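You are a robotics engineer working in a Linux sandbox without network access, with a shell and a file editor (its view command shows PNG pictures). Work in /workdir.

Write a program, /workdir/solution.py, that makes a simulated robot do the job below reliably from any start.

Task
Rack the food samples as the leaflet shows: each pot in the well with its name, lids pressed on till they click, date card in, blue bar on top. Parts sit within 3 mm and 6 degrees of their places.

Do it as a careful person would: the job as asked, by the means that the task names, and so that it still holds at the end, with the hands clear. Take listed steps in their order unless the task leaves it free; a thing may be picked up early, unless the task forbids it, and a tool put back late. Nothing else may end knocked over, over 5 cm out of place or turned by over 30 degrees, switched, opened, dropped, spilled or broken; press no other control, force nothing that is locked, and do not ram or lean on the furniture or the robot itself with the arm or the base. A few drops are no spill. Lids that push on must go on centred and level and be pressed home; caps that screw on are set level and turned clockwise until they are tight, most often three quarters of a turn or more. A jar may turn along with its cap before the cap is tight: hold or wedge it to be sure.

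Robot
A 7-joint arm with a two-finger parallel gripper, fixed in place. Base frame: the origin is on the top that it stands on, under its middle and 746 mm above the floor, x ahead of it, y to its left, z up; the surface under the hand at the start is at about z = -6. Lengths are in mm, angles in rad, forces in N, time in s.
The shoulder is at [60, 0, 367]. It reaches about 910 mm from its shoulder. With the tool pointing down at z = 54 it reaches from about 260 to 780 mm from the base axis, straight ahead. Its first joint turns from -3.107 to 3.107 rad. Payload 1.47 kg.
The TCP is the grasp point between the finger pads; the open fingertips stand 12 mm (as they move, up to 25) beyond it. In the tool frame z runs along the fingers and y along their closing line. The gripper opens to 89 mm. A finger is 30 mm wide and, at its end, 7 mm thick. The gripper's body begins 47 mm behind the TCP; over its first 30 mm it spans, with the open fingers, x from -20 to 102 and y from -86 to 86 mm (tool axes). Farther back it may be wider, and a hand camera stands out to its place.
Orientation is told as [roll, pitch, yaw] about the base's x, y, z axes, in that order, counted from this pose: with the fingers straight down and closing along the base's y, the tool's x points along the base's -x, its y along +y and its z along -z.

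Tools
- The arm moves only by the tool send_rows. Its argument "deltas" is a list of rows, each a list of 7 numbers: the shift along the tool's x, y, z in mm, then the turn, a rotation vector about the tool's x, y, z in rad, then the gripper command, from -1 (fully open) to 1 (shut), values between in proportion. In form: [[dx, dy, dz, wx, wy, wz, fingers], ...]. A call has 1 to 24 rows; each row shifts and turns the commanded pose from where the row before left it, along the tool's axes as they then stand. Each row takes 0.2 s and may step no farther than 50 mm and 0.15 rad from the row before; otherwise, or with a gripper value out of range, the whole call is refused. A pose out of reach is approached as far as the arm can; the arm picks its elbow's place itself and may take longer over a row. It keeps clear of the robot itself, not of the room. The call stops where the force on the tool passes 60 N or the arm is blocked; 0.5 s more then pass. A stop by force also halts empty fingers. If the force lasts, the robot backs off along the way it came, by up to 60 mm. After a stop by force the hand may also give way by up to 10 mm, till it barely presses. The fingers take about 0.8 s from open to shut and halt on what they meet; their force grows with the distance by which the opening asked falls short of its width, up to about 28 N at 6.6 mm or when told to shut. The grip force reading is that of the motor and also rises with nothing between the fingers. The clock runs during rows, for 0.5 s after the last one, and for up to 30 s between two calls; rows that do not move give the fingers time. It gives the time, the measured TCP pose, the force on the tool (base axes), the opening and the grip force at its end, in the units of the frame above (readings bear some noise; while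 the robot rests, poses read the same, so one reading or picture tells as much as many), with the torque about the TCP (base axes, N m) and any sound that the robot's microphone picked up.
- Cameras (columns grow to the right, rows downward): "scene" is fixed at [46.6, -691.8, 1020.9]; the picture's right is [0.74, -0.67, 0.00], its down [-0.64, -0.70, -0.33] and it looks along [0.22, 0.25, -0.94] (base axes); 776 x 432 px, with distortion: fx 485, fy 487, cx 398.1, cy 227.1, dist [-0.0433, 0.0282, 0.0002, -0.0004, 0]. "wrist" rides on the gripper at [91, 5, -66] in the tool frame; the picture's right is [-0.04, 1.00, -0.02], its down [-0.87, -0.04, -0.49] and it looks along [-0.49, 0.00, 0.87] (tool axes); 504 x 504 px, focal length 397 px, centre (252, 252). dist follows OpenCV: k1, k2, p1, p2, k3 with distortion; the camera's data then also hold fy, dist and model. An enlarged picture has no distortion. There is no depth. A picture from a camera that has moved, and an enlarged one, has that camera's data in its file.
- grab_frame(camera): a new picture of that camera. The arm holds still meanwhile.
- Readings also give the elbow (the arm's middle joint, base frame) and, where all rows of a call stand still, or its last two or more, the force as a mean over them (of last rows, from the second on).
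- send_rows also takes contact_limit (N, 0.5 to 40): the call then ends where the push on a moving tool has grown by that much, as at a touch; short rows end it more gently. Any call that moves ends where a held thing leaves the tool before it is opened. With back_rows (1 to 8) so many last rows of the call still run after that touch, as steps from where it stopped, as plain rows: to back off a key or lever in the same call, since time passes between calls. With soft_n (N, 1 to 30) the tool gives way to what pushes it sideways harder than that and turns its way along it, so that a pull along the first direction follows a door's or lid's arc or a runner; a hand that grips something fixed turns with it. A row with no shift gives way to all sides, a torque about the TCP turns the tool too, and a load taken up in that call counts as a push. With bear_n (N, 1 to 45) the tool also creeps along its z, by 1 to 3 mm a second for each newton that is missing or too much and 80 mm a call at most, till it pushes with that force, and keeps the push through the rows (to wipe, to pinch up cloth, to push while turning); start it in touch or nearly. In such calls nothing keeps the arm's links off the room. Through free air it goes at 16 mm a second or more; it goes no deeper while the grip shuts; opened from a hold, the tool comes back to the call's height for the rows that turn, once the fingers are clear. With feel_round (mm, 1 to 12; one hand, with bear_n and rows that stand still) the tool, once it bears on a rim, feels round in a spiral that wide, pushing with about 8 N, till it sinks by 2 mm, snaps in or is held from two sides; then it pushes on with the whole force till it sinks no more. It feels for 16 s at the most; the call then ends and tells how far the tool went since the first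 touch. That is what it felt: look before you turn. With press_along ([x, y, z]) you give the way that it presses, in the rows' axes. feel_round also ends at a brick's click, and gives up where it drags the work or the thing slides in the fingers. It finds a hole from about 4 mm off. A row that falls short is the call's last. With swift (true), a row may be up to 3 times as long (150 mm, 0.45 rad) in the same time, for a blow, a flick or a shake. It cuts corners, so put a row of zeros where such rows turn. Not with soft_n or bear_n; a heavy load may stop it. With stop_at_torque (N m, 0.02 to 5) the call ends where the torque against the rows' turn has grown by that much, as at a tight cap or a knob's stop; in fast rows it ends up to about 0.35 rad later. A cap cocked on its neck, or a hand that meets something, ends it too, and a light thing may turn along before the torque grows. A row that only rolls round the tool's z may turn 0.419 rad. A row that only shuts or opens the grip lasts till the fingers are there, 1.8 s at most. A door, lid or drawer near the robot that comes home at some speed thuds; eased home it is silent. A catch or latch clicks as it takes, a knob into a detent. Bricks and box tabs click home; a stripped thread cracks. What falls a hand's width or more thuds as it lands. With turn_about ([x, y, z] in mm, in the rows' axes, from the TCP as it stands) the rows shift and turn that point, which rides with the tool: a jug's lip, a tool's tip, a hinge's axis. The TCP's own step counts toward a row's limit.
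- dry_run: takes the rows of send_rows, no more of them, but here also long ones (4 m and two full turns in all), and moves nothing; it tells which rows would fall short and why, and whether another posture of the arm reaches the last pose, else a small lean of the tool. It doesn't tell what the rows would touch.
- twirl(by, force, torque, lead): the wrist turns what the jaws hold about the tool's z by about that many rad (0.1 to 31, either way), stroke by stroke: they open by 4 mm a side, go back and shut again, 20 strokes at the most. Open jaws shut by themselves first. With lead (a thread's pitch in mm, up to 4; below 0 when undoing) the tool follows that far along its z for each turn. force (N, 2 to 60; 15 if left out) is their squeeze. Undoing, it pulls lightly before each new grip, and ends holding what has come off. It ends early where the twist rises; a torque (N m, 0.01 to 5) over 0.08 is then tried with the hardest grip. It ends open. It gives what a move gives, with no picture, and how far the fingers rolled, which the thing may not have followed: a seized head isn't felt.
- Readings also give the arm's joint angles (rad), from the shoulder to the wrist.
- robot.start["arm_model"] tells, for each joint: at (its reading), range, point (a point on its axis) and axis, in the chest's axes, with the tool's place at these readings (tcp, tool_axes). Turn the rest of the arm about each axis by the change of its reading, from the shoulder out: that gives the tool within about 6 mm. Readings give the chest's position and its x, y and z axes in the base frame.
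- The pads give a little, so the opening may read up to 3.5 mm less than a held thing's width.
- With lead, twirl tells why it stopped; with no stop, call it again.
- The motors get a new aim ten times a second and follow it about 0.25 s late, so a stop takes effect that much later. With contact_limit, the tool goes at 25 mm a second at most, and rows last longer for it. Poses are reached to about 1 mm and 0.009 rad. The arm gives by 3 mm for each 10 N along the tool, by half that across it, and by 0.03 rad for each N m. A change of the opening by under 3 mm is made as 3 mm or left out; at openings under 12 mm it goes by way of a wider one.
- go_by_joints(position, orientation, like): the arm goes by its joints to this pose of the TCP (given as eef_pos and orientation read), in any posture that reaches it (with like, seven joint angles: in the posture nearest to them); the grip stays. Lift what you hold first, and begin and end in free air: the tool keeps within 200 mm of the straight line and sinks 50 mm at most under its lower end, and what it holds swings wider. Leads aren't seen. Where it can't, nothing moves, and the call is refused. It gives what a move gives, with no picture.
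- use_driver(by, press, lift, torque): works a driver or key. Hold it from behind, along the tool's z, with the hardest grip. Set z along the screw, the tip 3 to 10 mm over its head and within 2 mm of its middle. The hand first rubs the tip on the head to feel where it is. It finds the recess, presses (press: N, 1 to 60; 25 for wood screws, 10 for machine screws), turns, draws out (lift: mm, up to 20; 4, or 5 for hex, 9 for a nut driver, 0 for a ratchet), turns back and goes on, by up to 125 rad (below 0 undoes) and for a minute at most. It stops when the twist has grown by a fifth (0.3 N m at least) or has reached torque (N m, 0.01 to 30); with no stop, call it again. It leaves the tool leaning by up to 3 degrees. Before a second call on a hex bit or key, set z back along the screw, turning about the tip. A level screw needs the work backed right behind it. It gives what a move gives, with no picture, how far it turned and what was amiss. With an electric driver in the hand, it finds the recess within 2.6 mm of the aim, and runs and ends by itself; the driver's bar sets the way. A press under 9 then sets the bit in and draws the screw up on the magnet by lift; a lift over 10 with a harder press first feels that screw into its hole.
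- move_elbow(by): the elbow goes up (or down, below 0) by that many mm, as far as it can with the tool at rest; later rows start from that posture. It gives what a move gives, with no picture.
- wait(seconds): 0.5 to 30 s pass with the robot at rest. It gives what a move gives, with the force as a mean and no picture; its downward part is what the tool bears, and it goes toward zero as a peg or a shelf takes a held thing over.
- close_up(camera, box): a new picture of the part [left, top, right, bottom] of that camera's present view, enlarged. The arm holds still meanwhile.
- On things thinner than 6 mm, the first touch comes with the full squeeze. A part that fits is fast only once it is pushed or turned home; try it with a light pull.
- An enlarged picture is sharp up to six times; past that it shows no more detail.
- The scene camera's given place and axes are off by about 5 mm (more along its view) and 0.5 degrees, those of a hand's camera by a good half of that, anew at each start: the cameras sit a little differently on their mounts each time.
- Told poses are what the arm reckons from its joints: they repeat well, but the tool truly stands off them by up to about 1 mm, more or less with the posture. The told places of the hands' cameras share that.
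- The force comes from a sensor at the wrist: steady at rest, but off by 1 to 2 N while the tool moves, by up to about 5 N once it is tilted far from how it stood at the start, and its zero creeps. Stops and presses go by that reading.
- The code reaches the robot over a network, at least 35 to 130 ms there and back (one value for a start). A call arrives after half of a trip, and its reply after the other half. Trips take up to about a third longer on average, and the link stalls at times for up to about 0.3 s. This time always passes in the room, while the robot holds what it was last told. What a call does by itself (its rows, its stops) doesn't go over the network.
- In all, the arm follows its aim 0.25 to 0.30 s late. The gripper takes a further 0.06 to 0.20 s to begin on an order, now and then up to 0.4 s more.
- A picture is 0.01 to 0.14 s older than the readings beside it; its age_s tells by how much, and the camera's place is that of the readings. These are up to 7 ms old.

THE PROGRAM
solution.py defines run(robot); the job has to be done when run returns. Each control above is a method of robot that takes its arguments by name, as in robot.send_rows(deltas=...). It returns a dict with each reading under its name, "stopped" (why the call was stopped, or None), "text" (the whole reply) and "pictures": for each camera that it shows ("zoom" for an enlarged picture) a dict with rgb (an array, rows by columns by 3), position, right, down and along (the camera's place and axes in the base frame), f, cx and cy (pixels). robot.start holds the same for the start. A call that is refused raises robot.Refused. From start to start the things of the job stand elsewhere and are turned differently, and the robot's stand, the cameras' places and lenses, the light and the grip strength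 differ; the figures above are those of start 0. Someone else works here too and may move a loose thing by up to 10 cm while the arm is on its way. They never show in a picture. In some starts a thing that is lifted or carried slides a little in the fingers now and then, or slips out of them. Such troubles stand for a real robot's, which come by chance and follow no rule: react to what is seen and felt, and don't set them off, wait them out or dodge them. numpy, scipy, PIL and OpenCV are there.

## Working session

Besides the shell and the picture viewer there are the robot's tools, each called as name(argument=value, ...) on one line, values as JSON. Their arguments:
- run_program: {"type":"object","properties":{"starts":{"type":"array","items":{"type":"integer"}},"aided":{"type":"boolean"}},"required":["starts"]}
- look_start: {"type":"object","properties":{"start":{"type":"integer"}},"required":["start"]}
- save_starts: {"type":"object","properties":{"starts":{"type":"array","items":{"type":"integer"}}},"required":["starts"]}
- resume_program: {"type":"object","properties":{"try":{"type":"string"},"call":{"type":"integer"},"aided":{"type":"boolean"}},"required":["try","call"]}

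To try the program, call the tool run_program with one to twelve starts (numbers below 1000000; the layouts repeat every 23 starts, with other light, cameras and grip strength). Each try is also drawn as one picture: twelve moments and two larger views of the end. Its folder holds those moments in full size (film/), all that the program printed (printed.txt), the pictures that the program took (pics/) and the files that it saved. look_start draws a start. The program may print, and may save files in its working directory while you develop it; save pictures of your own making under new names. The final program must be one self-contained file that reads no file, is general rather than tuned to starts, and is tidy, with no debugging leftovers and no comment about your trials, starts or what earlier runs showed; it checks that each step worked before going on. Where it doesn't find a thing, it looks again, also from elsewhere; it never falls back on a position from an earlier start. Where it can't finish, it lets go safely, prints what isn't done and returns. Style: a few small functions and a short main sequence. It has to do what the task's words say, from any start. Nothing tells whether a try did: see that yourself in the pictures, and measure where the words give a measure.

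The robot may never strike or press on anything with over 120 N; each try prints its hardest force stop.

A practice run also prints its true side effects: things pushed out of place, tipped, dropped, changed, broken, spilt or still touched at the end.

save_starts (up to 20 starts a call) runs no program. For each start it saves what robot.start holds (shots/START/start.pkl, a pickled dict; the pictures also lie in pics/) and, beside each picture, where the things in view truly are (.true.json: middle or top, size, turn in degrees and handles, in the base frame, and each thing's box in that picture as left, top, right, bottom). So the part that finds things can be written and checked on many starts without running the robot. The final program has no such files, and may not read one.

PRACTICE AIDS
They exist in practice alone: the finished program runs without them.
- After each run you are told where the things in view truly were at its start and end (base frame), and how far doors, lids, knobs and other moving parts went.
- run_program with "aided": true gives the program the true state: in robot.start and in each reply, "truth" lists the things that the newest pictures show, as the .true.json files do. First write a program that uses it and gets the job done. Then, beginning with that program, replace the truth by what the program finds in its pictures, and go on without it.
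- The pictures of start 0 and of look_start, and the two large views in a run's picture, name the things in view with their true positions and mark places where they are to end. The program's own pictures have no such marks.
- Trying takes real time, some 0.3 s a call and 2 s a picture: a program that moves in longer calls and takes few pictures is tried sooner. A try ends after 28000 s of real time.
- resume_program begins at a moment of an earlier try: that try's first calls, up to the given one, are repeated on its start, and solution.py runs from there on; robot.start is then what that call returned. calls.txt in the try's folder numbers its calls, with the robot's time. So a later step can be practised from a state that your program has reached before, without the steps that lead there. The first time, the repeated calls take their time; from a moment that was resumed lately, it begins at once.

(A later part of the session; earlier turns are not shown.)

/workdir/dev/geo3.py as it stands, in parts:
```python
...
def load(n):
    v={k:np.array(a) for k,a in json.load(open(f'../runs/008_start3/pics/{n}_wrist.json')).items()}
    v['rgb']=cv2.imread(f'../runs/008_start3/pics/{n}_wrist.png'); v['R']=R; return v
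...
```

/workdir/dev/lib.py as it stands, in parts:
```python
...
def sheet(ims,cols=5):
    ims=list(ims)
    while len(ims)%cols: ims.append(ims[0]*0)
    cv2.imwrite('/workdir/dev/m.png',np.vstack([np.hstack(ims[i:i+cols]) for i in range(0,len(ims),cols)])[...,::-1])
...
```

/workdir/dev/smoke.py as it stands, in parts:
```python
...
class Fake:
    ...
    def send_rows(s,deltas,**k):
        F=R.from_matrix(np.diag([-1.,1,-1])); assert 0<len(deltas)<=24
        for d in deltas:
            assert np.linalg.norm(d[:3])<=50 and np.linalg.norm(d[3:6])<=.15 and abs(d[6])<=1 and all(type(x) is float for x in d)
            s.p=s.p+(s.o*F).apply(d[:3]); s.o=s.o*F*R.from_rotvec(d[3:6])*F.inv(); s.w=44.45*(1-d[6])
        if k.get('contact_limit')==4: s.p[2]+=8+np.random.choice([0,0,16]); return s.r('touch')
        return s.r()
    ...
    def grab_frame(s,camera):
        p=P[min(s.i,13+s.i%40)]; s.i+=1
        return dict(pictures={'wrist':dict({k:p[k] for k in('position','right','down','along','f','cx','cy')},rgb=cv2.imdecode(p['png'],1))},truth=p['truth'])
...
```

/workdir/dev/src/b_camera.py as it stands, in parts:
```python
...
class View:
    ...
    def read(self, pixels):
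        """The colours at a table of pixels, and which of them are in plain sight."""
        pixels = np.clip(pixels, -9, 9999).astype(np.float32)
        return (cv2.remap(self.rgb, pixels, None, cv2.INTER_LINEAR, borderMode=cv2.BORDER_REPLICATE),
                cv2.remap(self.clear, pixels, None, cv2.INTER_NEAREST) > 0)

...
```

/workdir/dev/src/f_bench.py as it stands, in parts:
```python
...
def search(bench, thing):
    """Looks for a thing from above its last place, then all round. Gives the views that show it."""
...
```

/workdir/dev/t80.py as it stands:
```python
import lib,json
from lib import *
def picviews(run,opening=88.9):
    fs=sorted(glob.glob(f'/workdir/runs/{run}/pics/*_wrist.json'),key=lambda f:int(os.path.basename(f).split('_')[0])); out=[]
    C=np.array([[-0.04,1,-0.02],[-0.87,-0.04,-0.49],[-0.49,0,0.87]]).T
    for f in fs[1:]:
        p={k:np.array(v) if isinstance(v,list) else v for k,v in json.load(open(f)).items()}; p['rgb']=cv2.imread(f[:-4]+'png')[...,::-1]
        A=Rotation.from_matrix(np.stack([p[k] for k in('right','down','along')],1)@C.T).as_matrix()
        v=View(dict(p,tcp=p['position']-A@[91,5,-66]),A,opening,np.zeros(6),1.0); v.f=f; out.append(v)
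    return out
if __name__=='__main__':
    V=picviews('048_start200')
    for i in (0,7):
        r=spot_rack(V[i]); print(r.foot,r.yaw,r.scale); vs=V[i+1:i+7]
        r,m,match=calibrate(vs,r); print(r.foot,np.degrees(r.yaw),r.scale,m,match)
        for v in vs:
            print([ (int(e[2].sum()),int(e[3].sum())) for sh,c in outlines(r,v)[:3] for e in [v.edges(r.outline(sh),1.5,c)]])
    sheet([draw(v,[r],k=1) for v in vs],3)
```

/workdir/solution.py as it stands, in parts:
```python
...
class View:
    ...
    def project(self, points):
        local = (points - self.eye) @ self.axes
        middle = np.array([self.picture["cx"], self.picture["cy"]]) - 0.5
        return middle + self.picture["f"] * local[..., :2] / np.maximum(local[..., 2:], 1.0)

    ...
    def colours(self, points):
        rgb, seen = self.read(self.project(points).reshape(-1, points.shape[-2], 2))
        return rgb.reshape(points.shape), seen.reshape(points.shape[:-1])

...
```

run_program(starts=[212,213,214,215,216,217,218,219,220,221,222,223], aided=false)

```text
start 212: the program ran to its end; ended at 948 s after 583 calls; force stops 0; side effects: none; picture: runs/052_start212/film.png
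truly, at the start (base frame, mm): sample rack middle [401.0, 309.0, 45.0], turned 0.0 degrees; stew sample pot middle [76.0, 441.0, 28.0], turned 107.0 degrees; rice sample pot middle [262.0, 126.0, 28.0], turned -66.0 degrees; peas sample pot middle [7.0, 400.0, 28.0], turned -22.0 degrees; beetroot sample pot middle [156.0, 400.0, 28.0], turned 92.0 degrees; custard sample pot middle [68.0, 256.0, 28.0], turned -39.0 degrees; date card middle [467.0, 441.0, 61.0], turned 4.0 degrees; keeper bar middle [419.0, 207.0, 14.0], turned 2.0 degrees; pot lid middle [656.0, 277.0, 5.0], turned 21.0 degrees; pot lid middle [793.0, 384.0, 5.0], turned 36.0 degrees; pot lid middle [660.0, 412.0, 5.0], turned -68.0 degrees; pot lid middle [395.0, 58.0, 5.0], turned -109.0 degrees; pot lid middle [673.0, 71.0, 5.0], turned -150.0 degrees; leaflet middle [332.0, 612.0, 141.0], turned 4.0 degrees; card stand middle [468.0, 438.0, 10.0], turned 4.0 degrees
truly, at the end (base frame, mm): sample rack middle [401.0, 309.0, 45.0], turned 0.0 degrees; stew sample pot middle [277.0, 312.0, 40.0], turned 13.0 degrees; date card middle [400.0, 360.0, 69.0], turned 0.0 degrees; keeper bar middle [401.0, 311.0, 90.0], turned 0.0 degrees; pot lid middle [401.0, 312.0, 65.0], turned -8.0 degrees; pot lid middle [464.0, 312.0, 67.0], turned 172.0 degrees; pot lid middle [340.0, 312.0, 65.0], turned -173.0 degrees; pot lid middle [525.0, 311.0, 65.0], turned -123.0 degrees; pot lid middle [277.0, 312.0, 65.0], turned -150.0 degrees; card stand middle [468.0, 438.0, 10.0], turned 4.0 degrees; leaflet middle [332.0, 612.0, 141.0], turned 4.0 degrees

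start 213: the program ran to its end; ended at 603 s after 383 calls; force stops 0; side effects: none; picture: runs/052_start213/film.png
truly, at the start (base frame, mm): sample rack middle [237.0, -252.0, 44.0], turned -96.0 degrees; stew sample pot middle [426.0, -89.0, 28.0], turned 170.0 degrees; rice sample pot middle [478.0, -8.0, 28.0], turned 13.0 degrees; peas sample pot middle [424.0, 86.0, 28.0], turned -63.0 degrees; beetroot sample pot middle [179.0, 42.0, 28.0], turned -109.0 degrees; date card middle [346.0, -331.0, 59.0], turned -84.0 degrees; keeper bar middle [131.0, -202.0, 15.0], turned -104.0 degrees; pot lid middle [81.0, -449.0, 6.0], turned -81.0 degrees; pot lid middle [151.0, -478.0, 6.0], turned 0.0 degrees; pot lid middle [-10.0, -569.0, 6.0], turned -121.0 degrees; pot lid middle [51.0, -266.0, 6.0], turned 68.0 degrees; pot lid middle [340.0, -465.0, 6.0], turned 144.0 degrees; card stand middle [343.0, -332.0, 12.0], turned -84.0 degrees
truly, at the end (base frame, mm): sample rack middle [237.0, -252.0, 44.0], turned -96.0 degrees; stew sample pot middle [252.0, -135.0, 39.0], turned 69.0 degrees; rice sample pot middle [246.0, -195.0, 39.0], turned -83.0 degrees; peas sample pot middle [240.0, -253.0, 39.0], turned -175.0 degrees; beetroot sample pot middle [233.0, -311.0, 39.0], turned 155.0 degrees; custard sample pot middle [225.0, -368.0, 39.0], turned 90.0 degrees; date card middle [284.0, -257.0, 66.0], turned -97.0 degrees; keeper bar middle [240.0, -253.0, 86.0], turned -96.0 degrees; pot lid middle [246.0, -195.0, 63.0], turned -133.0 degrees; pot lid middle [240.0, -253.0, 63.0], turned -21.0 degrees; pot lid middle [233.0, -311.0, 63.0], turned -128.0 degrees; pot lid middle [225.0, -368.0, 63.0], turned -14.0 degrees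; pot lid middle [252.0, -135.0, 63.0], turned 107.0 degrees; card stand middle [343.0, -332.0, 12.0], turned -84.0 degrees; leaflet middle [544.0, -320.0, 134.0], turned -105.0 degrees

start 214: the program ran to its end; ended at 676 s after 439 calls; force stops 0; side effects: none; picture: runs/052_start214/film.png
truly, at the start (base frame, mm): sample rack middle [419.0, 34.0, 39.0], turned -33.0 degrees; stew sample pot middle [519.0, 120.0, 24.0], turned -141.0 degrees; rice sample pot middle [298.0, -169.0, 24.0], turned 15.0 degrees; peas sample pot middle [254.0, 366.0, 24.0], turned 156.0 degrees; custard sample pot middle [442.0, 198.0, 24.0], turned -75.0 degrees; date card middle [637.0, -42.0, 53.0], turned -39.0 degrees; keeper bar middle [364.0, -66.0, 13.0], turned -39.0 degrees; pot lid middle [542.0, -207.0, 4.0], turned -55.0 degrees; pot lid middle [413.0, -226.0, 4.0], turned 55.0 degrees; pot lid middle [500.0, -275.0, 4.0], turned 60.0 degrees; pot lid middle [651.0, -127.0, 4.0], turned -98.0 degrees; pot lid middle [629.0, -258.0, 4.0], turned -101.0 degrees; card stand middle [638.0, -40.0, 9.0], turned -39.0 degrees; leaflet middle [704.0, 190.0, 121.0], turned -38.0 degrees
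truly, at the end (base frame, mm): sample rack middle [419.0, 34.0, 39.0], turned -33.0 degrees; stew sample pot middle [331.0, 95.0, 34.0], turned 172.0 degrees; rice sample pot middle [376.0, 65.0, 34.0], turned 15.0 degrees; beetroot sample pot middle [464.0, 7.0, 34.0], turned 2.0 degrees; date card middle [444.0, 72.0, 59.0], turned -33.0 degrees; keeper bar middle [419.0, 35.0, 77.0], turned -33.0 degrees; pot lid middle [464.0, 7.0, 56.0], turned -59.0 degrees; pot lid middle [376.0, 65.0, 56.0], turned 47.0 degrees; pot lid middle [331.0, 95.0, 56.0], turned 122.0 degrees; pot lid middle [420.0, 35.0, 56.0], turned -57.0 degrees; pot lid middle [509.0, -24.0, 56.0], turned -105.0 degrees; card stand middle [638.0, -40.0, 9.0], turned -39.0 degrees; leaflet middle [704.0, 190.0, 121.0], turned -38.0 degrees

start 215: the program ran to its end; ended at 668 s after 440 calls; force stops 0; side effects: none; picture: runs/052_start215/film.png
truly, at the start (base frame, mm): sample rack middle [212.0, -384.0, 41.0], turned -92.0 degrees; stew sample pot middle [316.0, -280.0, 25.0], turned -164.0 degrees; rice sample pot middle [349.0, -50.0, 25.0], turned -113.0 degrees; peas sample pot middle [245.0, -121.0, 25.0], turned -75.0 degrees; beetroot sample pot middle [16.0, -421.0, 25.0], turned -119.0 degrees; custard sample pot middle [232.0, -61.0, 25.0], turned 145.0 degrees; date card middle [393.0, -532.0, 55.0], turned -63.0 degrees; keeper bar middle [107.0, -392.0, 14.0], turned -87.0 degrees; pot lid middle [102.0, -612.0, 5.0], turned -141.0 degrees; pot lid middle [175.0, -708.0, 5.0], turned -41.0 degrees; pot lid middle [37.0, -539.0, 5.0], turned 47.0 degrees; pot lid middle [241.0, -726.0, 5.0], turned -167.0 degrees; pot lid middle [353.0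, -672.0, 5.0], turned 23.0 degrees
truly, at the end (base frame, mm): sample rack middle [212.0, -384.0, 41.0], turned -92.0 degrees; date card middle [257.0, -385.0, 62.0], turned -93.0 degrees; keeper bar middle [214.0, -384.0, 80.0], turned -92.0 degrees; pot lid middle [214.0, -383.0, 59.0], turned -143.0 degrees; pot lid middle [217.0, -273.0, 59.0], turned -104.0 degrees; pot lid middle [211.0, -438.0, 59.0], turned 89.0 degrees; pot lid middle [209.0, -493.0, 59.0], turned 175.0 degrees; pot lid middle [215.0, -327.0, 59.0], turned 35.0 degrees; leaflet middle [514.0, -275.0, 125.0], turned -81.0 degrees; card stand middle [390.0, -533.0, 10.0], turned -64.0 degrees

start 216: the program ran to its end; ended at 928 s after 606 calls; force stops 0; side effects: none; picture: runs/052_start216/film.png
truly, at the start (base frame, mm): sample rack middle [343.0, 279.0, 34.0], turned -15.0 degrees; stew sample pot middle [195.0, 538.0, 18.0], turned -163.0 degrees; rice sample pot middle [336.0, 44.0, 18.0], turned -120.0 degrees; peas sample pot middle [8.0, 343.0, 18.0], turned 178.0 degrees; beetroot sample pot middle [71.0, 392.0, 18.0], turned 177.0 degrees; custard sample pot middle [230.0, 451.0, 18.0], turned 119.0 degrees; date card middle [515.0, 376.0, 48.0], turned -32.0 degrees; keeper bar middle [340.0, 145.0, 6.0], turned -24.0 degrees; pot lid middle [567.0, -22.0, -3.0], turned -71.0 degrees; pot lid middle [673.0, 104.0, -3.0], turned -28.0 degrees; pot lid middle [545.0, 45.0, -3.0], turned -159.0 degrees; pot lid middle [799.0, 208.0, -3.0], turned -177.0 degrees; pot lid middle [689.0, 248.0, -3.0], turned 179.0 degrees; card stand middle [513.0, 374.0, 2.0], turned -32.0 degrees
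truly, at the end (base frame, mm): sample rack middle [343.0, 279.0, 34.0], turned -15.0 degrees; stew sample pot middle [234.0, 309.0, 29.0], turned 122.0 degrees; peas sample pot middle [343.0, 280.0, 29.0], turned 20.0 degrees; beetroot sample pot middle [398.0, 266.0, 29.0], turned 73.0 degrees; custard sample pot middle [452.0, 252.0, 29.0], turned 32.0 degrees; date card middle [354.0, 323.0, 55.0], turned -14.0 degrees; keeper bar middle [343.0, 281.0, 74.0], turned -14.0 degrees; pot lid middle [234.0, 309.0, 52.0], turned -40.0 degrees; pot lid middle [452.0, 252.0, 52.0], turned -58.0 degrees; pot lid middle [288.0, 294.0, 52.0], turned 61.0 degrees; pot lid middle [398.0, 266.0, 52.0], turned 153.0 degrees; pot lid middle [343.0, 280.0, 52.0], turned 150.0 degrees; card stand middle [513.0, 374.0, 2.0], turned -32.0 degrees; leaflet middle [536.0, 556.0, 121.0], turned -1.0 degrees

start 217: the program ran to its end; ended at 786 s after 514 calls; force stops 0; side effects: none; picture: runs/052_start217/film.png
truly, at the start (base frame, mm): sample rack middle [466.0, -204.0, 35.0], turned -49.0 degrees; stew sample pot middle [286.0, 156.0, 19.0], turned 114.0 degrees; rice sample pot middle [371.0, 6.0, 19.0], turned -39.0 degrees; peas sample pot middle [278.0, -342.0, 19.0], turned 35.0 degrees; beetroot sample pot middle [195.0, -83.0, 19.0], turned -177.0 degrees; custard sample pot middle [179.0, -282.0, 19.0], turned -48.0 degrees; date card middle [656.0, -199.0, 48.0], turned -67.0 degrees; keeper bar middle [343.0, -263.0, 8.0], turned -42.0 degrees; pot lid middle [658.0, -423.0, 0.0], turned -50.0 degrees; pot lid middle [361.0, -379.0, 0.0], turned 57.0 degrees; pot lid middle [584.0, -115.0, 0.0], turned 169.0 degrees; pot lid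 middle [506.0, -548.0, 0.0], turned 149.0 degrees; pot lid middle [632.0, -488.0, 0.0], turned 151.0 degrees; leaflet middle [618.0, 67.0, 117.0], turned -39.0 degrees; card stand middle [654.0, -200.0, 5.0], turned -67.0 degrees
truly, at the end (base frame, mm): sample rack middle [467.0, -204.0, 35.0], turned -49.0 degrees; stew sample pot middle [397.0, -121.0, 30.0], turned 35.0 degrees; rice sample pot middle [433.0, -162.0, 30.0], turned -68.0 degrees; peas sample pot middle [467.0, -202.0, 30.0], turned 46.0 degrees; beetroot sample pot middle [503.0, -242.0, 30.0], turned 170.0 degrees; custard sample pot middle [540.0, -285.0, 30.0], turned -38.0 degrees; date card middle [499.0, -175.0, 55.0], turned -49.0 degrees; keeper bar middle [468.0, -203.0, 73.0], turned -49.0 degrees; pot lid middle [467.0, -202.0, 52.0], turned -9.0 degrees; pot lid middle [433.0, -162.0, 52.0], turned 114.0 degrees; pot lid middle [397.0, -121.0, 52.0], turned 119.0 degrees; pot lid middle [540.0, -285.0, 52.0], turned 145.0 degrees; pot lid middle [503.0, -242.0, 52.0], turned 146.0 degrees; card stand middle [654.0, -200.0, 5.0], turned -67.0 degrees; leaflet middle [618.0, 67.0, 117.0], turned -39.0 degrees

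start 218: the program ran to its end; ended at 589 s after 377 calls; force stops 0; side effects: none; picture: runs/052_start218/film.png
truly, at the start (base frame, mm): sample rack middle [448.0, 224.0, 38.0], turned 0.0 degrees; stew sample pot middle [231.0, 325.0, 21.0], turned 95.0 degrees; rice sample pot middle [218.0, 66.0, 21.0], turned 12.0 degrees; peas sample pot middle [76.0, 330.0, 21.0], turned 17.0 degrees; beetroot sample pot middle [112.0, 473.0, 21.0], turned -145.0 degrees; custard sample pot middle [345.0, 360.0, 21.0], turned 143.0 degrees; date card middle [495.0, 338.0, 54.0], turned 15.0 degrees; keeper bar middle [456.0, 115.0, 8.0], turned -5.0 degrees; pot lid middle [398.0, 13.0, -1.0], turned 139.0 degrees; pot lid middle [553.0, 1.0, -1.0], turned -138.0 degrees; pot lid middle [766.0, 54.0, -1.0], turned 124.0 degrees; pot lid middle [714.0, 248.0, -1.0], turned 158.0 degrees; pot lid middle [697.0, 78.0, -1.0], turned -124.0 degrees; leaflet middle [453.0, 511.0, 130.0], turned -8.0 degrees; card stand middle [495.0, 335.0, 5.0], turned 15.0 degrees
truly, at the end (base frame, mm): sample rack middle [448.0, 224.0, 38.0], turned 0.0 degrees; stew sample pot middle [329.0, 228.0, 33.0], turned 35.0 degrees; rice sample pot middle [389.0, 227.0, 33.0], turned -34.0 degrees; peas sample pot middle [448.0, 226.0, 33.0], turned -74.0 degrees; beetroot sample pot middle [509.0, 225.0, 33.0], turned 125.0 degrees; custard sample pot middle [568.0, 226.0, 33.0], turned 112.0 degrees; date card middle [448.0, 273.0, 61.0], turned 0.0 degrees; keeper bar middle [449.0, 226.0, 81.0], turned 0.0 degrees; pot lid middle [568.0, 226.0, 58.0], turned 139.0 degrees; pot lid middle [448.0, 226.0, 58.0], turned -138.0 degrees; pot lid middle [389.0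, 227.0, 58.0], turned 123.0 degrees; pot lid middle [509.0, 225.0, 58.0], turned 142.0 degrees; pot lid middle [329.0, 228.0, 58.0], turned -124.0 degrees; card stand middle [495.0, 335.0, 5.0], turned 15.0 degrees; leaflet middle [453.0, 511.0, 130.0], turned -8.0 degrees

start 219: the program ran to its end; ended at 733 s after 471 calls; force stops 0; side effects: none; picture: runs/052_start219/film.png
truly, at the start (base frame, mm): sample rack middle [294.0, 318.0, 41.0], turned -1.0 degrees; stew sample pot middle [-8.0, 273.0, 25.0], turned -145.0 degrees; rice sample pot middle [198.0, 451.0, 25.0], turned 133.0 degrees; peas sample pot middle [89.0, 424.0, 25.0], turned 167.0 degrees; beetroot sample pot middle [302.0, 77.0, 25.0], turned 88.0 degrees; custard sample pot middle [-66.0, 367.0, 25.0], turned -116.0 degrees; date card middle [358.0, 517.0, 54.0], turned 14.0 degrees; keeper bar middle [255.0, 193.0, 14.0], turned 14.0 degrees; pot lid middle [586.0, 272.0, 6.0], turned 141.0 degrees; pot lid middle [694.0, 245.0, 6.0], turned -151.0 degrees; pot lid middle [600.0, 187.0, 6.0], turned -68.0 degrees; pot lid middle [662.0, 357.0, 6.0], turned -161.0 degrees; pot lid middle [496.0, 540.0, 6.0], turned -41.0 degrees; card stand middle [357.0, 520.0, 11.0], turned 14.0 degrees; leaflet middle [210.0, 645.0, 123.0], turned 4.0 degrees
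truly, at the end (base frame, mm): sample rack middle [294.0, 318.0, 41.0], turned -1.0 degrees; stew sample pot middle [186.0, 320.0, 36.0], turned 125.0 degrees; rice sample pot middle [239.0, 319.0, 36.0], turned 55.0 degrees; peas sample pot middle [293.0, 319.0, 36.0], turned 77.0 degrees; beetroot sample pot middle [347.0, 318.0, 36.0], turned 76.0 degrees; custard sample pot middle [401.0, 318.0, 36.0], turned 138.0 degrees; date card middle [293.0, 360.0, 61.0], turned 0.0 degrees; keeper bar middle [294.0, 320.0, 79.0], turned -1.0 degrees; pot lid middle [239.0, 319.0, 58.0], turned 80.0 degrees; pot lid middle [347.0, 318.0, 58.0], turned -166.0 degrees; pot lid middle [293.0, 319.0, 58.0], turned -83.0 degrees; pot lid middle [401.0, 318.0, 58.0], turned 160.0 degrees; pot lid middle [186.0, 320.0, 58.0], turned -87.0 degrees; card stand middle [357.0, 520.0, 11.0], turned 14.0 degrees; leaflet middle [210.0, 645.0, 123.0], turned 4.0 degrees

start 220: the program ran to its end; ended at 676 s after 444 calls; force stops 0; side effects: none; picture: runs/052_start220/film.png
truly, at the start (base frame, mm): sample rack middle [481.0, 11.0, 39.0], turned -51.0 degrees; stew sample pot middle [408.0, 307.0, 21.0], turned -56.0 degrees; rice sample pot middle [185.0, 322.0, 21.0], turned 177.0 degrees; peas sample pot middle [306.0, 201.0, 21.0], turned -57.0 degrees; beetroot sample pot middle [194.0, 146.0, 21.0], turned 23.0 degrees; custard sample pot middle [248.0, 3.0, 21.0], turned -26.0 degrees; date card middle [696.0, 35.0, 54.0], turned -35.0 degrees; keeper bar middle [349.0, -165.0, 8.0], turned -21.0 degrees; pot lid middle [797.0, -210.0, -1.0], turned -131.0 degrees; pot lid middle [515.0, -304.0, -1.0], turned -117.0 degrees; pot lid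 middle [558.0, 123.0, -1.0], turned -99.0 degrees; pot lid middle [659.0, -149.0, -1.0], turned 43.0 degrees; pot lid middle [846.0, -61.0, -1.0], turned -22.0 degrees
truly, at the end (base frame, mm): sample rack middle [482.0, 11.0, 39.0], turned -51.0 degrees; date card middle [520.0, 42.0, 62.0], turned -51.0 degrees; keeper bar middle [484.0, 12.0, 82.0], turned -51.0 degrees; pot lid middle [559.0, -84.0, 58.0], turned -167.0 degrees; pot lid middle [406.0, 107.0, 58.0], turned -123.0 degrees; pot lid middle [443.0, 60.0, 58.0], turned -165.0 degrees; pot lid middle [482.0, 12.0, 58.0], turned 37.0 degrees; pot lid middle [520.0, -36.0, 58.0], turned -75.0 degrees; card stand middle [695.0, 32.0, 4.0], turned -35.0 degrees

start 221: the program ran to its end; ended at 814 s after 523 calls; force stops 0; side effects: none; picture: runs/052_start221/film.png
truly, at the start (base frame, mm): sample rack middle [293.0, -312.0, 38.0], turned -89.0 degrees; stew sample pot middle [438.0, -221.0, 22.0], turned 104.0 degrees; rice sample pot middle [518.0, 15.0, 22.0], turned -86.0 degrees; peas sample pot middle [277.0, 141.0, 22.0], turned -96.0 degrees; beetroot sample pot middle [101.0, -150.0, 22.0], turned 148.0 degrees; custard sample pot middle [411.0, -19.0, 22.0], turned -134.0 degrees; date card middle [412.0, -468.0, 52.0], turned -107.0 degrees; keeper bar middle [194.0, -298.0, 10.0], turned -86.0 degrees; pot lid middle [93.0, -479.0, 1.0], turned 28.0 degrees; pot lid middle [268.0, -542.0, 1.0], turned 180.0 degrees; pot lid middle [142.0, -636.0, 1.0], turned -73.0 degrees; pot lid middle [260.0, -686.0, 1.0], turned 55.0 degrees; pot lid middle [443.0, -565.0, 1.0], turned -75.0 degrees; leaflet middle [566.0, -320.0, 124.0], turned -96.0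 degrees; card stand middle [409.0, -467.0, 6.0], turned -107.0 degrees
truly, at the end (base frame, mm): sample rack middle [293.0, -312.0, 38.0], turned -89.0 degrees; stew sample pot middle [292.0, -199.0, 33.0], turned 75.0 degrees; rice sample pot middle [293.0, -255.0, 33.0], turned -174.0 degrees; peas sample pot middle [295.0, -311.0, 33.0], turned 94.0 degrees; beetroot sample pot middle [295.0, -368.0, 33.0], turned 163.0 degrees; custard sample pot middle [296.0, -424.0, 33.0], turned 136.0 degrees; date card middle [338.0, -312.0, 59.0], turned -89.0 degrees; keeper bar middle [294.0, -312.0, 78.0], turned -89.0 degrees; pot lid middle [293.0, -255.0, 56.0], turned 28.0 degrees; pot lid middle [292.0, -199.0, 56.0], turned 166.0 degrees; pot lid middle [295.0, -311.0, 56.0], turned -72.0 degrees; pot lid middle [296.0, -424.0, 56.0], turned 41.0 degrees; pot lid middle [295.0, -368.0, 56.0], turned -59.0 degrees; leaflet middle [566.0, -320.0, 124.0], turned -96.0 degrees; card stand middle [409.0, -467.0, 6.0], turned -107.0 degrees

start 222: the program ran to its end; ended at 870 s after 559 calls; force stops 0; side effects: none; picture: runs/052_start222/film.png
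truly, at the start (base frame, mm): sample rack middle [516.0, 282.0, 41.0], turned -121.0 degrees; stew sample pot middle [295.0, 287.0, 25.0], turned 45.0 degrees; rice sample pot middle [636.0, 247.0, 25.0], turned -176.0 degrees; peas sample pot middle [314.0, 460.0, 25.0], turned 96.0 degrees; beetroot sample pot middle [807.0, 401.0, 25.0], turned -8.0 degrees; custard sample pot middle [691.0, 503.0, 25.0], turned 134.0 degrees; date card middle [541.0, 64.0, 56.0], turned -103.0 degrees; keeper bar middle [411.0, 291.0, 13.0], turned -119.0 degrees; pot lid middle [320.0, 93.0, 4.0], turned -50.0 degrees; pot lid middle [331.0, -41.0, 4.0], turned 26.0 degrees; pot lid middle [429.0, -102.0, 4.0], turned -49.0 degrees; pot lid middle [184.0, 269.0, 4.0], turned 0.0 degrees; pot lid middle [402.0, 35.0, 4.0], turned -43.0 degrees; card stand middle [544.0, 63.0, 10.0], turned -103.0 degrees; leaflet middle [719.0, 59.0, 128.0], turned -120.0 degrees
truly, at the end (base frame, mm): sample rack middle [516.0, 283.0, 41.0], turned -121.0 degrees; stew sample pot middle [576.0, 380.0, 36.0], turned 59.0 degrees; rice sample pot middle [548.0, 331.0, 36.0], turned -146.0 degrees; peas sample pot middle [518.0, 283.0, 36.0], turned 95.0 degrees; beetroot sample pot middle [488.0, 233.0, 36.0], turned 22.0 degrees; custard sample pot middle [460.0, 184.0, 36.0], turned 152.0 degrees; date card middle [553.0, 260.0, 63.0], turned -121.0 degrees; keeper bar middle [518.0, 281.0, 82.0], turned -121.0 degrees; pot lid middle [460.0, 184.0, 60.0], turned -48.0 degrees; pot lid middle [518.0, 283.0, 60.0], turned 101.0 degrees; pot lid middle [548.0, 331.0, 60.0], turned 47.0 degrees; pot lid middle [488.0, 233.0, 60.0], turned 14.0 degrees; pot lid middle [576.0, 380.0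, 60.0], turned -139.0 degrees; card stand middle [544.0, 63.0, 10.0], turned -103.0 degrees; leaflet middle [719.0, 59.0, 128.0], turned -120.0 degrees

start 223: the program ran to its end; ended at 783 s after 499 calls; force stops 0; side effects: none; picture: runs/052_start223/film.png
truly, at the start (base frame, mm): sample rack middle [335.0, 397.0, 41.0], turned 16.0 degrees; stew sample pot middle [368.0, 157.0, 23.0], turned 149.0 degrees; rice sample pot middle [66.0, 255.0, 23.0], turned 6.0 degrees; peas sample pot middle [379.0, 238.0, 23.0], turned -148.0 degrees; beetroot sample pot middle [236.0, 498.0, 23.0], turned 115.0 degrees; custard sample pot middle [-8.0, 452.0, 23.0], turned 125.0 degrees; date card middle [494.0, 569.0, 56.0], turned 14.0 degrees; keeper bar middle [375.0, 294.0, 10.0], turned 12.0 degrees; pot lid middle [521.0, 192.0, 0.0], turned -34.0 degrees; pot lid middle [611.0, 280.0, 0.0], turned 77.0 degrees; pot lid middle [318.0, 536.0, 0.0], turned -156.0 degrees; pot lid middle [681.0, 499.0, 0.0], turned 4.0 degrees; pot lid middle [731.0, 417.0, 0.0], turned -150.0 degrees
truly, at the end (base frame, mm): sample rack middle [335.0, 397.0, 41.0], turned 16.0 degrees; stew sample pot middle [215.0, 365.0, 35.0], turned 120.0 degrees; rice sample pot middle [274.0, 382.0, 35.0], turned -65.0 degrees; peas sample pot middle [334.0, 398.0, 35.0], turned 153.0 degrees; beetroot sample pot middle [394.0, 415.0, 35.0], turned 56.0 degrees; date card middle [321.0, 445.0, 64.0], turned 16.0 degrees; keeper bar middle [334.0, 399.0, 85.0], turned 16.0 degrees; pot lid middle [274.0, 382.0, 61.0], turned 7.0 degrees; pot lid middle [215.0, 365.0, 61.0], turned 78.0 degrees; pot lid middle [334.0, 398.0, 61.0], turned -110.0 degrees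; pot lid middle [453.0, 433.0, 61.0], turned -99.0 degrees; pot lid middle [394.0, 415.0, 61.0], turned -120.0 degrees; leaflet middle [277.0, 694.0, 136.0], turned 14.0 degrees; card stand middle [495.0, 567.0, 6.0], turned 14.0 degrees
```

```bash
cd /workdir && cp solution.py dev/solution_052.py; awk '{printf "%s%s", ($4=="send_rows"?"s":$4=="go_by_joints"?"J":$4=="grab_frame"?"G":$4=="close_up"?"Z":$4), (NR%25==0?"["$1":"int($2)"]":"")}' runs/052_start212/calls.txt; cd dev; cat > t86.py <<'E'
from t80 import *
V=picviews('052_start212')
C=[v for v in V if v.eye[2]<300 and np.hypot(*(v.picture['tcp'][:2]-[464,312]))<35]
print(); print([(os.path.basename(v.f)[:4],v.picture['tcp'].round().tolist()) for v in C])
D=[v for v in V if v.eye[2]<330][-12:]
def crop(v,W=200):
    c=v.project(np.array([464,312,60.])); k=380/W
    return cv2.warpAffine(np.clip(v.rgb*1.2,0,255).astype(np.uint8),np.c_[np.eye(2)*k,190-k*c],(380,380),flags=cv2.INTER_CUBIC)
D=[v for v in D if v.colours(np.array([[464,312,60.]]))[1][0]]
sheet([crop(v,330) for v in C[:6]]+[crop(v,260) for v in D[-4:]],4)
E
python3 t86.py
```

```text
sJsGJsGJsGJsGJsGJsGJsGsJs[25:33]GJsGJsGJsGJsGJsGsJssGsJsG[50:85]JssGsssGsssssGssssssGsssG[75:122]sssGssssssssssGsssGssssGs[100:159]sssssGsssGsssGsssssGsssss[125:201]sGsssGsssGssssGssssssGsss[150:237]GsssGsssssGssssssGsssGsss[175:275]GsssssGsssssssGsGssJssGss[200:312]sGssssssssssGsssGsssssGss[225:355]ssssGsGsssGsssGsssssGssss[250:388]ssGsGsssGssssssssssssJsss[275:434]sssssssssJssssssssJsGssGs[300:483]JsGJsGJsGJsGJsGJsGJsGsZss[325:514]GsZJsGsZJsGsZsJssGsssssss[350:571]ssssssssssssssssJssssssss[375:627]sssssGsssGsJsGJsGJsGJsGJs[400:661]GJsGJsGsZJsGsZJsGsZJsGsZJ[425:702]ssGssssssssssssssssssssss[450:753]ssssssssssssJssGsssGssssG[475:802]ssssssGsGsssGsssGssssGsss[500:837]sssGsGsJsGsJssGsssGssssGs[525:868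]ssssssGssGssssssssGssssss[550:906]ssGsssGsssGssssGssssssGss[575:943]GsJsG
[('018_', [460.0, 323.0, 223.0]), ('164_', [464.0, 313.0, 121.0]), ('172_', [463.0, 313.0, 134.0]), ('526_', [465.0, 314.0, 111.0]), ('533_', [464.0, 313.0, 152.0]), ('535_', [464.0, 313.0, 152.0])]
```

View /workdir/dev/m.png

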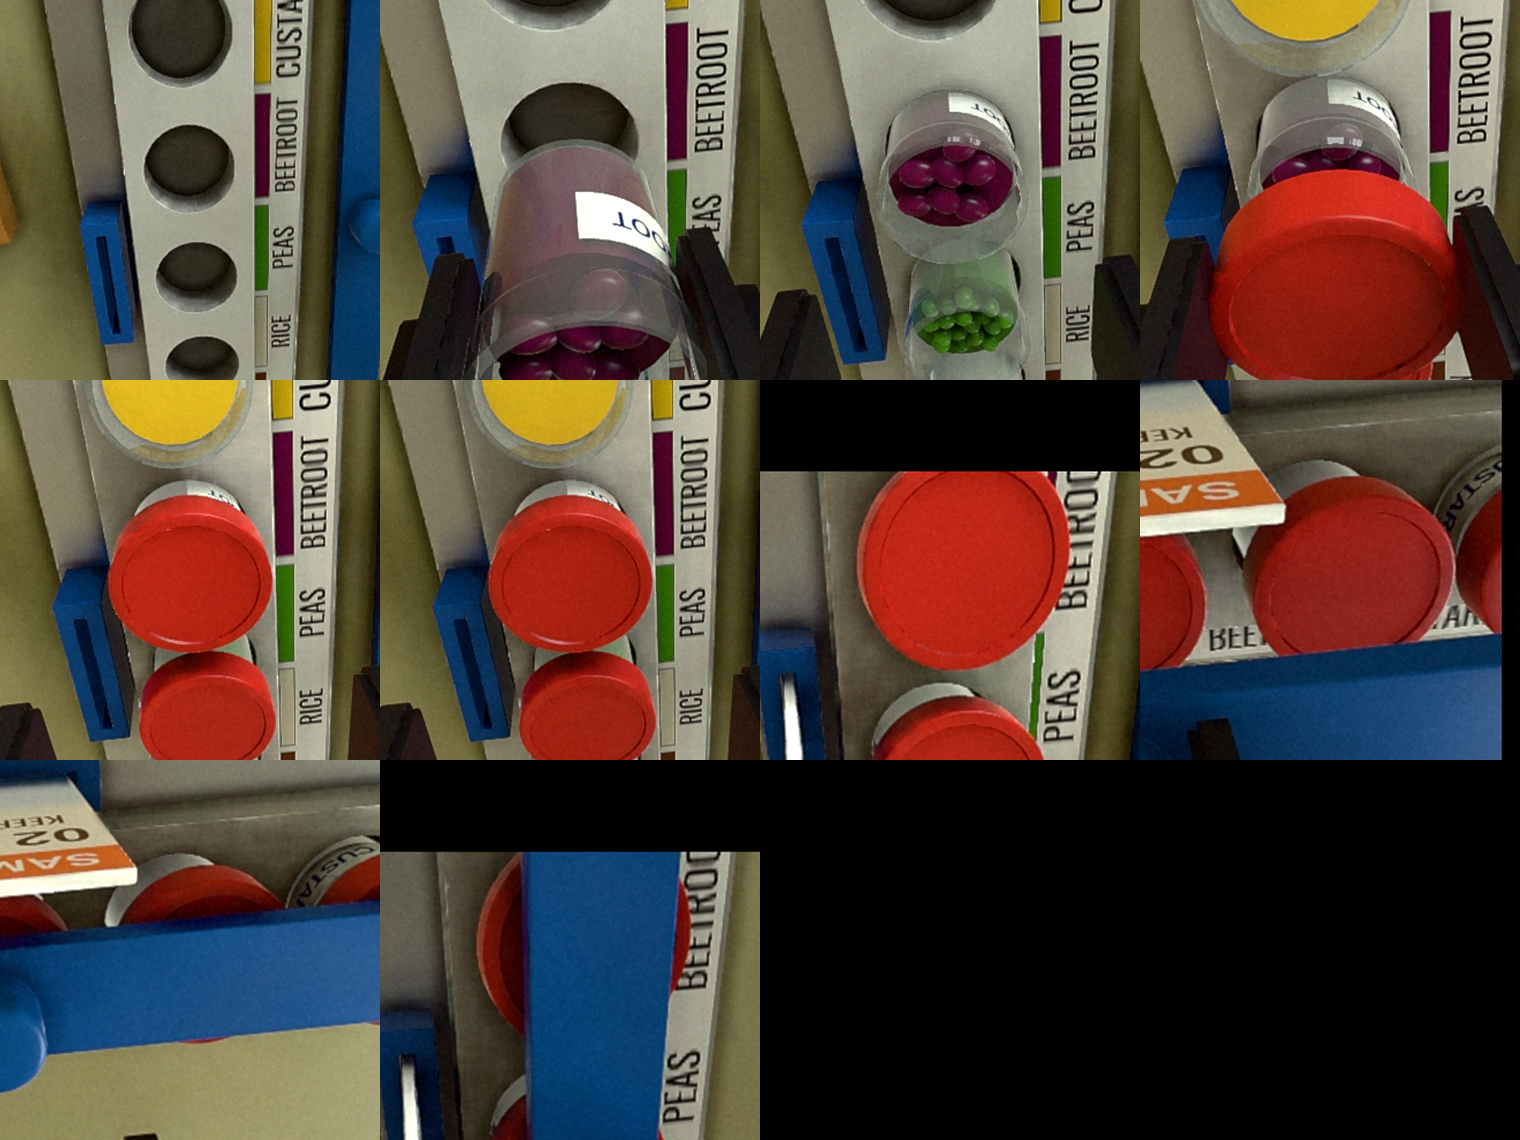

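```bash
cd /workdir; cd dev; cat > t87.py <<'E'
import glob,re,pickle,numpy as np,collections
C=collections.Counter()
for f in sorted(glob.glob('/workdir/runs/0[34][0-9]_*/log.txt')):
    T=open(f).read().split('\n'); n=[l for l in T if 'snap' in l]
    low=[l for l in n if "'contact_limit': 4" in l or "'contact_limit': 10" in l]
    if len(n)<5: continue
    if not low: C['none']+=1; continue
    try: P=pickle.load(open(f[:-7]+'looks.pkl','rb'))
    except Exception: continue
    z=[u['centre'][2] for u in P[-1]['truth'] if 'lid' in u['name']]; tl=[u['tilt'] for u in P[-1]['truth'] if 'lid' in u['name']]
    print(f.split('/')[-2],len(low),[int(x-min(z)) for x in z],tl,[re.search(r'F\[.* (\S+)\] w',l).group(1) for l in n],[T[T.index(l)+1].split()[-1] for l in low])
print(C)
E
python3 t87.py
```

```text
034_start92 1 [0, 0, 0, 0, 0] [0, 0, 0, 0, 0] ['10.0', '-1.0', '16.0', '10.0', '16.0'] ['-0.2']
034_start98 4 [0, 0, 0, 0, 0] [0, 0, 0, 0, 0] ['-1.0', '-1.0', '-1.0', '-1.0', '11.0'] ['-0.7', '-0.5', '-0.7', '0.0']
036_start102 3 [0, 0, 0, 0, 0] [0, 0, 0, 0, 0] ['-0.0', '-0.0', '7.0', '7.0', '-0.0'] ['0.8', '-0.1', '0.6']
036_start95 4 [0, 0, 0, 0, 0] [0, 0, 0, 0, 0] ['-1.0', '6.0', '-1.0', '-1.0', '8.0'] ['-0.3', '-0.8', '0.0', '0.3']
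036_start98 5 [0, 0, 0, 0, 0] [0, 0, 0, 0, 0] ['-1.0', '-1.0', '-1.0', '-1.0', '5.0'] ['-0.8', '-0.8', '-0.4', '0.2', '-1.3']
037_start111 1 [0, 0, 0, 0, 0] [0, 0, 0, 0, 0] ['-1.0', '20.0', '14.0', '17.0', '9.0'] ['0.5']
038_start124 1 [0, 0, 0, 0, 0] [0, 0, 0, 0, 0] ['13.0', '10.0', '-0.0', '13.0', '9.0'] ['0.4']
039_start133 1 [0, 0, 0, 0, 0] [0, 0, 0, 0, 0] ['6.0', '-0.0', '8.0', '6.0', '4.0'] ['-0.5']
040_start140 4 [0, 0, 0, 0, 0] [0, 0, 0, 0, 0] ['-1.0', '-0.0', '5.0', '-1.0', '-1.0'] ['-1.3', '-1.9', '-0.7', '-1.8']
040_start157 4 [0, 0, 0, 0, 0] [0, 0, 0, 0, 0] ['-1.0', '5.0', '-1.0', '-1.0', '8.0'] ['-0.0', '-1.2', '-0.2', '0.2']
041_start154 1 [0, 0, 0, 0, 0] [0, 0, 0, 0, 0] ['-0.0', '11.0', '15.0', '9.0', '10.0'] ['-0.1']
042_start161 1 [0, 0, 0, 0, 0] [0, 0, 0, 0, 0] ['-1.0', '9.0', '9.0', '11.0', '9.0'] ['-0.3']
042_start167 1 [0, 0, 0, 0, 0] [0, 0, 0, 0, 0] ['24.0', '-1.0', '34.0', '31.0', '28.0'] ['0.2']
044_start172 5 [0, 0, 0, 0, 0] [0, 0, 0, 0, 0] ['-1.0', '6.0', '-1.0', '-0.0', '5.0'] ['-0.3', '-0.9', '0.3', '0.9', '-0.2']
044_start173 4 [0, 0, 0, 0, 0] [0, 0, 0, 0, 0] ['-0.0', '-0.0', '-0.0', '9.0', '0.0'] ['-0.5', '0.3', '-0.4', '-0.6']
046_start168 3 [0, 0, 0, 0, 0] [0, 0, 0, 0, 0] ['-1.0', '-1.0', '9.0', '-1.0', '6.0'] ['0.1', '-0.5', '0.1']
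046_start182 2 [0, 0, 0, 0, 0] [0, 0, 0, 0, 0] ['-2.0', '-2.0', '7.0', '4.0', '11.0'] ['-0.4', '-0.2']
047_start191 2 [0, 0, 0, 0, 0] [0, 0, 0, 0, 0] ['-1.0', '9.0', '8.0', '10.0', '13.0'] ['-0.3', '1.4']
Counter({'none': 87})
```

```bash
cd /workdir && sed -n 474,480p runs/052_start212/calls.txt | tr '\n' ';'; cat > dev/x212.py <<'E'
SLOW = False
def run(robot):
    g = 1 - 2 * (48.7 * 1.073 - 6) / 88.9
    def go(n, d):
        r = robot.send_rows(deltas=[[0, 0, d, 0, 0, 0, g]] * n, contact_limit=4.0)
        print(r["eef_pos"], r["ft_force"], r.get("heard"), (r["stopped"] or "")[:30])
    if SLOW:
        go(10, 2.47); go(24, 0.48)
    else:
        go(15, 2.45)
    robot.send_rows(deltas=[[0, 0, 0, 0, 0, 0, -0.5]])
    robot.send_rows(deltas=[[0, 0, -14, 0, 0, 0, -0.5]] * 5)
    print([(u["name"], u["centre"], u["tilt"]) for u in robot.grab_frame(camera="wrist")["truth"] if abs(u["centre"][0] - 464) < 9 and abs(u["centre"][1] - 312) < 9])
E
cp dev/x212.py solution.py
```

```text
474 802.7 s send_rows;475 802.7 s grab_frame;476 803.6 s send_rows;477 806.9 s send_rows;478 808.0 s send_rows;479 809.6 s send_rows;480 810.4 s send_rows;
```

resume_program(try="052_start212", call=476, aided=true)

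```text
start 212: the program ran to its end; ended at 801 s after 4 calls; force stops 0; side effects: none; picture: runs/053_start212/film.png
truly, at the start (base frame, mm): sample rack middle [401.0, 309.0, 45.0], turned 0.0 degrees; stew sample pot middle [76.0, 441.0, 28.0], turned 107.0 degrees; rice sample pot middle [262.0, 126.0, 28.0], turned -66.0 degrees; peas sample pot middle [7.0, 400.0, 28.0], turned -22.0 degrees; beetroot sample pot middle [156.0, 400.0, 28.0], turned 92.0 degrees; custard sample pot middle [68.0, 256.0, 28.0], turned -39.0 degrees; date card middle [467.0, 441.0, 61.0], turned 4.0 degrees; keeper bar middle [419.0, 207.0, 14.0], turned 2.0 degrees; pot lid middle [656.0, 277.0, 5.0], turned 21.0 degrees; pot lid middle [793.0, 384.0, 5.0], turned 36.0 degrees; pot lid middle [660.0, 412.0, 5.0], turned -68.0 degrees; pot lid middle [395.0, 58.0, 5.0], turned -109.0 degrees; pot lid middle [673.0, 71.0, 5.0], turned -150.0 degrees; leaflet middle [332.0, 612.0, 141.0], turned 4.0 degrees; card stand middle [468.0, 438.0, 10.0], turned 4.0 degrees
truly, at the end (base frame, mm): sample rack middle [401.0, 309.0, 45.0], turned 0.0 degrees; stew sample pot middle [277.0, 312.0, 40.0], turned 13.0 degrees; rice sample pot middle [340.0, 312.0, 40.0], turned -97.0 degrees; peas sample pot middle [401.0, 312.0, 40.0], turned -126.0 degrees; beetroot sample pot middle [464.0, 312.0, 40.0], turned 16.0 degrees; custard sample pot middle [526.0, 312.0, 40.0], turned -129.0 degrees; date card middle [467.0, 441.0, 61.0], turned 4.0 degrees; keeper bar middle [419.0, 207.0, 14.0], turned 2.0 degrees; pot lid middle [401.0, 312.0, 65.0], turned -8.0 degrees; pot lid middle [459.0, 312.0, 71.0], turned 168.0 degrees; pot lid middle [340.0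, 312.0, 65.0], turned -173.0 degrees; pot lid middle [391.0, 57.0, 5.0], turned -108.0 degrees; pot lid middle [277.0, 312.0, 65.0], turned -150.0 degrees; card stand middle [468.0, 438.0, 10.0], turned 4.0 degrees; leaflet middle [332.0, 612.0, 141.0], turned 4.0 degrees
[465.5, 312.1, 93.8] [-0.2, -0.2, 0.4] None stopped in row 10: the force o
[('beetroot sample pot', [464.0, 312.0, 40.0], 0), ('pot lid', [459.0, 312.0, 71.0], 22)]
```

```bash
cd /workdir && sed 's/SLOW = False/SLOW = True/' dev/x212.py > solution.py
```

```text
(no output)
```

resume_program(try="052_start212", call=476, aided=true)

```text
start 212: the program ran to its end; ended at 802 s after 5 calls; force stops 0; side effects: none; picture: runs/054_start212/film.png
truly, at the start (base frame, mm): sample rack middle [401.0, 309.0, 45.0], turned 0.0 degrees; stew sample pot middle [76.0, 441.0, 28.0], turned 107.0 degrees; rice sample pot middle [262.0, 126.0, 28.0], turned -66.0 degrees; peas sample pot middle [7.0, 400.0, 28.0], turned -22.0 degrees; beetroot sample pot middle [156.0, 400.0, 28.0], turned 92.0 degrees; custard sample pot middle [68.0, 256.0, 28.0], turned -39.0 degrees; date card middle [467.0, 441.0, 61.0], turned 4.0 degrees; keeper bar middle [419.0, 207.0, 14.0], turned 2.0 degrees; pot lid middle [656.0, 277.0, 5.0], turned 21.0 degrees; pot lid middle [793.0, 384.0, 5.0], turned 36.0 degrees; pot lid middle [660.0, 412.0, 5.0], turned -68.0 degrees; pot lid middle [395.0, 58.0, 5.0], turned -109.0 degrees; pot lid middle [673.0, 71.0, 5.0], turned -150.0 degrees; leaflet middle [332.0, 612.0, 141.0], turned 4.0 degrees; card stand middle [468.0, 438.0, 10.0], turned 4.0 degrees
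truly, at the end (base frame, mm): sample rack middle [401.0, 309.0, 45.0], turned 0.0 degrees; stew sample pot middle [277.0, 312.0, 40.0], turned 13.0 degrees; rice sample pot middle [340.0, 312.0, 40.0], turned -97.0 degrees; peas sample pot middle [401.0, 312.0, 40.0], turned -126.0 degrees; beetroot sample pot middle [464.0, 312.0, 40.0], turned 16.0 degrees; custard sample pot middle [526.0, 312.0, 40.0], turned -129.0 degrees; date card middle [467.0, 441.0, 61.0], turned 4.0 degrees; keeper bar middle [419.0, 207.0, 14.0], turned 2.0 degrees; pot lid middle [401.0, 312.0, 65.0], turned -8.0 degrees; pot lid middle [458.0, 313.0, 71.0], turned 167.0 degrees; pot lid middle [340.0, 312.0, 65.0], turned -173.0 degrees; pot lid middle [391.0, 57.0, 5.0], turned -108.0 degrees; pot lid middle [277.0, 312.0, 65.0], turned -150.0 degrees; card stand middle [468.0, 438.0, 10.0], turned 4.0 degrees; leaflet middle [332.0, 612.0, 141.0], turned 4.0 degrees
[465.5, 312.1, 93.8] [-0.2, -0.2, 0.4] None stopped in row 10: the force o
[464.3, 312.2, 93.6] [-0.3, 0.0, 1.1] None stopped in row 6: the force on
[('beetroot sample pot', [464.0, 312.0, 40.0], 0), ('pot lid', [458.0, 313.0, 71.0], 23)]
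```

```bash
cd /workdir && cp dev/solution_052.py solution.py
```

```text
(no output)
```

```bash
cd /workdir && sed -i 's/^    if SLOW:/    print(robot.start["eef_pos"], robot.send_rows(deltas=[[1.0, 0, 0, 0, 0, 0, g]])["eef_pos"])\n    if SLOW:/' dev/x212.py && cp dev/x212.py solution.py
```

```text
(no output)
```

resume_program(try="052_start212", call=476, aided=true)

```text
start 212: the program ran to its end; ended at 802 s after 5 calls; force stops 0; side effects: none; picture: runs/055_start212/film.png
truly, at the start (base frame, mm): sample rack middle [401.0, 309.0, 45.0], turned 0.0 degrees; stew sample pot middle [76.0, 441.0, 28.0], turned 107.0 degrees; rice sample pot middle [262.0, 126.0, 28.0], turned -66.0 degrees; peas sample pot middle [7.0, 400.0, 28.0], turned -22.0 degrees; beetroot sample pot middle [156.0, 400.0, 28.0], turned 92.0 degrees; custard sample pot middle [68.0, 256.0, 28.0], turned -39.0 degrees; date card middle [467.0, 441.0, 61.0], turned 4.0 degrees; keeper bar middle [419.0, 207.0, 14.0], turned 2.0 degrees; pot lid middle [656.0, 277.0, 5.0], turned 21.0 degrees; pot lid middle [793.0, 384.0, 5.0], turned 36.0 degrees; pot lid middle [660.0, 412.0, 5.0], turned -68.0 degrees; pot lid middle [395.0, 58.0, 5.0], turned -109.0 degrees; pot lid middle [673.0, 71.0, 5.0], turned -150.0 degrees; leaflet middle [332.0, 612.0, 141.0], turned 4.0 degrees; card stand middle [468.0, 438.0, 10.0], turned 4.0 degrees
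truly, at the end (base frame, mm): sample rack middle [401.0, 309.0, 45.0], turned 0.0 degrees; rice sample pot middle [340.0, 312.0, 40.0], turned -97.0 degrees; peas sample pot middle [401.0, 312.0, 40.0], turned -126.0 degrees; beetroot sample pot middle [463.0, 312.0, 40.0], turned 15.0 degrees; custard sample pot middle [526.0, 312.0, 40.0], turned -129.0 degrees; date card middle [467.0, 441.0, 61.0], turned 4.0 degrees; keeper bar middle [419.0, 207.0, 14.0], turned 2.0 degrees; pot lid middle [401.0, 312.0, 65.0], turned -8.0 degrees; pot lid middle [463.0, 312.0, 66.0], turned 167.0 degrees; pot lid middle [340.0, 312.0, 65.0], turned -173.0 degrees; pot lid middle [391.0, 57.0, 5.0], turned -108.0 degrees; pot lid middle [277.0, 312.0, 65.0], turned -150.0 degrees; card stand middle [468.0, 438.0, 10.0], turned 4.0 degrees; leaflet middle [332.0, 612.0, 141.0], turned 4.0 degrees
[463.9, 311.9, 112.3] [465.5, 311.8, 112.3]
[466.4, 312.4, 84.3] [0.3, -0.5, 2.3] None stopped in row 14: the force o
[('beetroot sample pot', [463.0, 312.0, 40.0], 0), ('pot lid', [463.0, 312.0, 66.0], 0)]
```

```bash
cd /workdir && sed 's/SLOW = False/SLOW = True/' dev/x212.py > solution.py
```

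```text
(no output)
```

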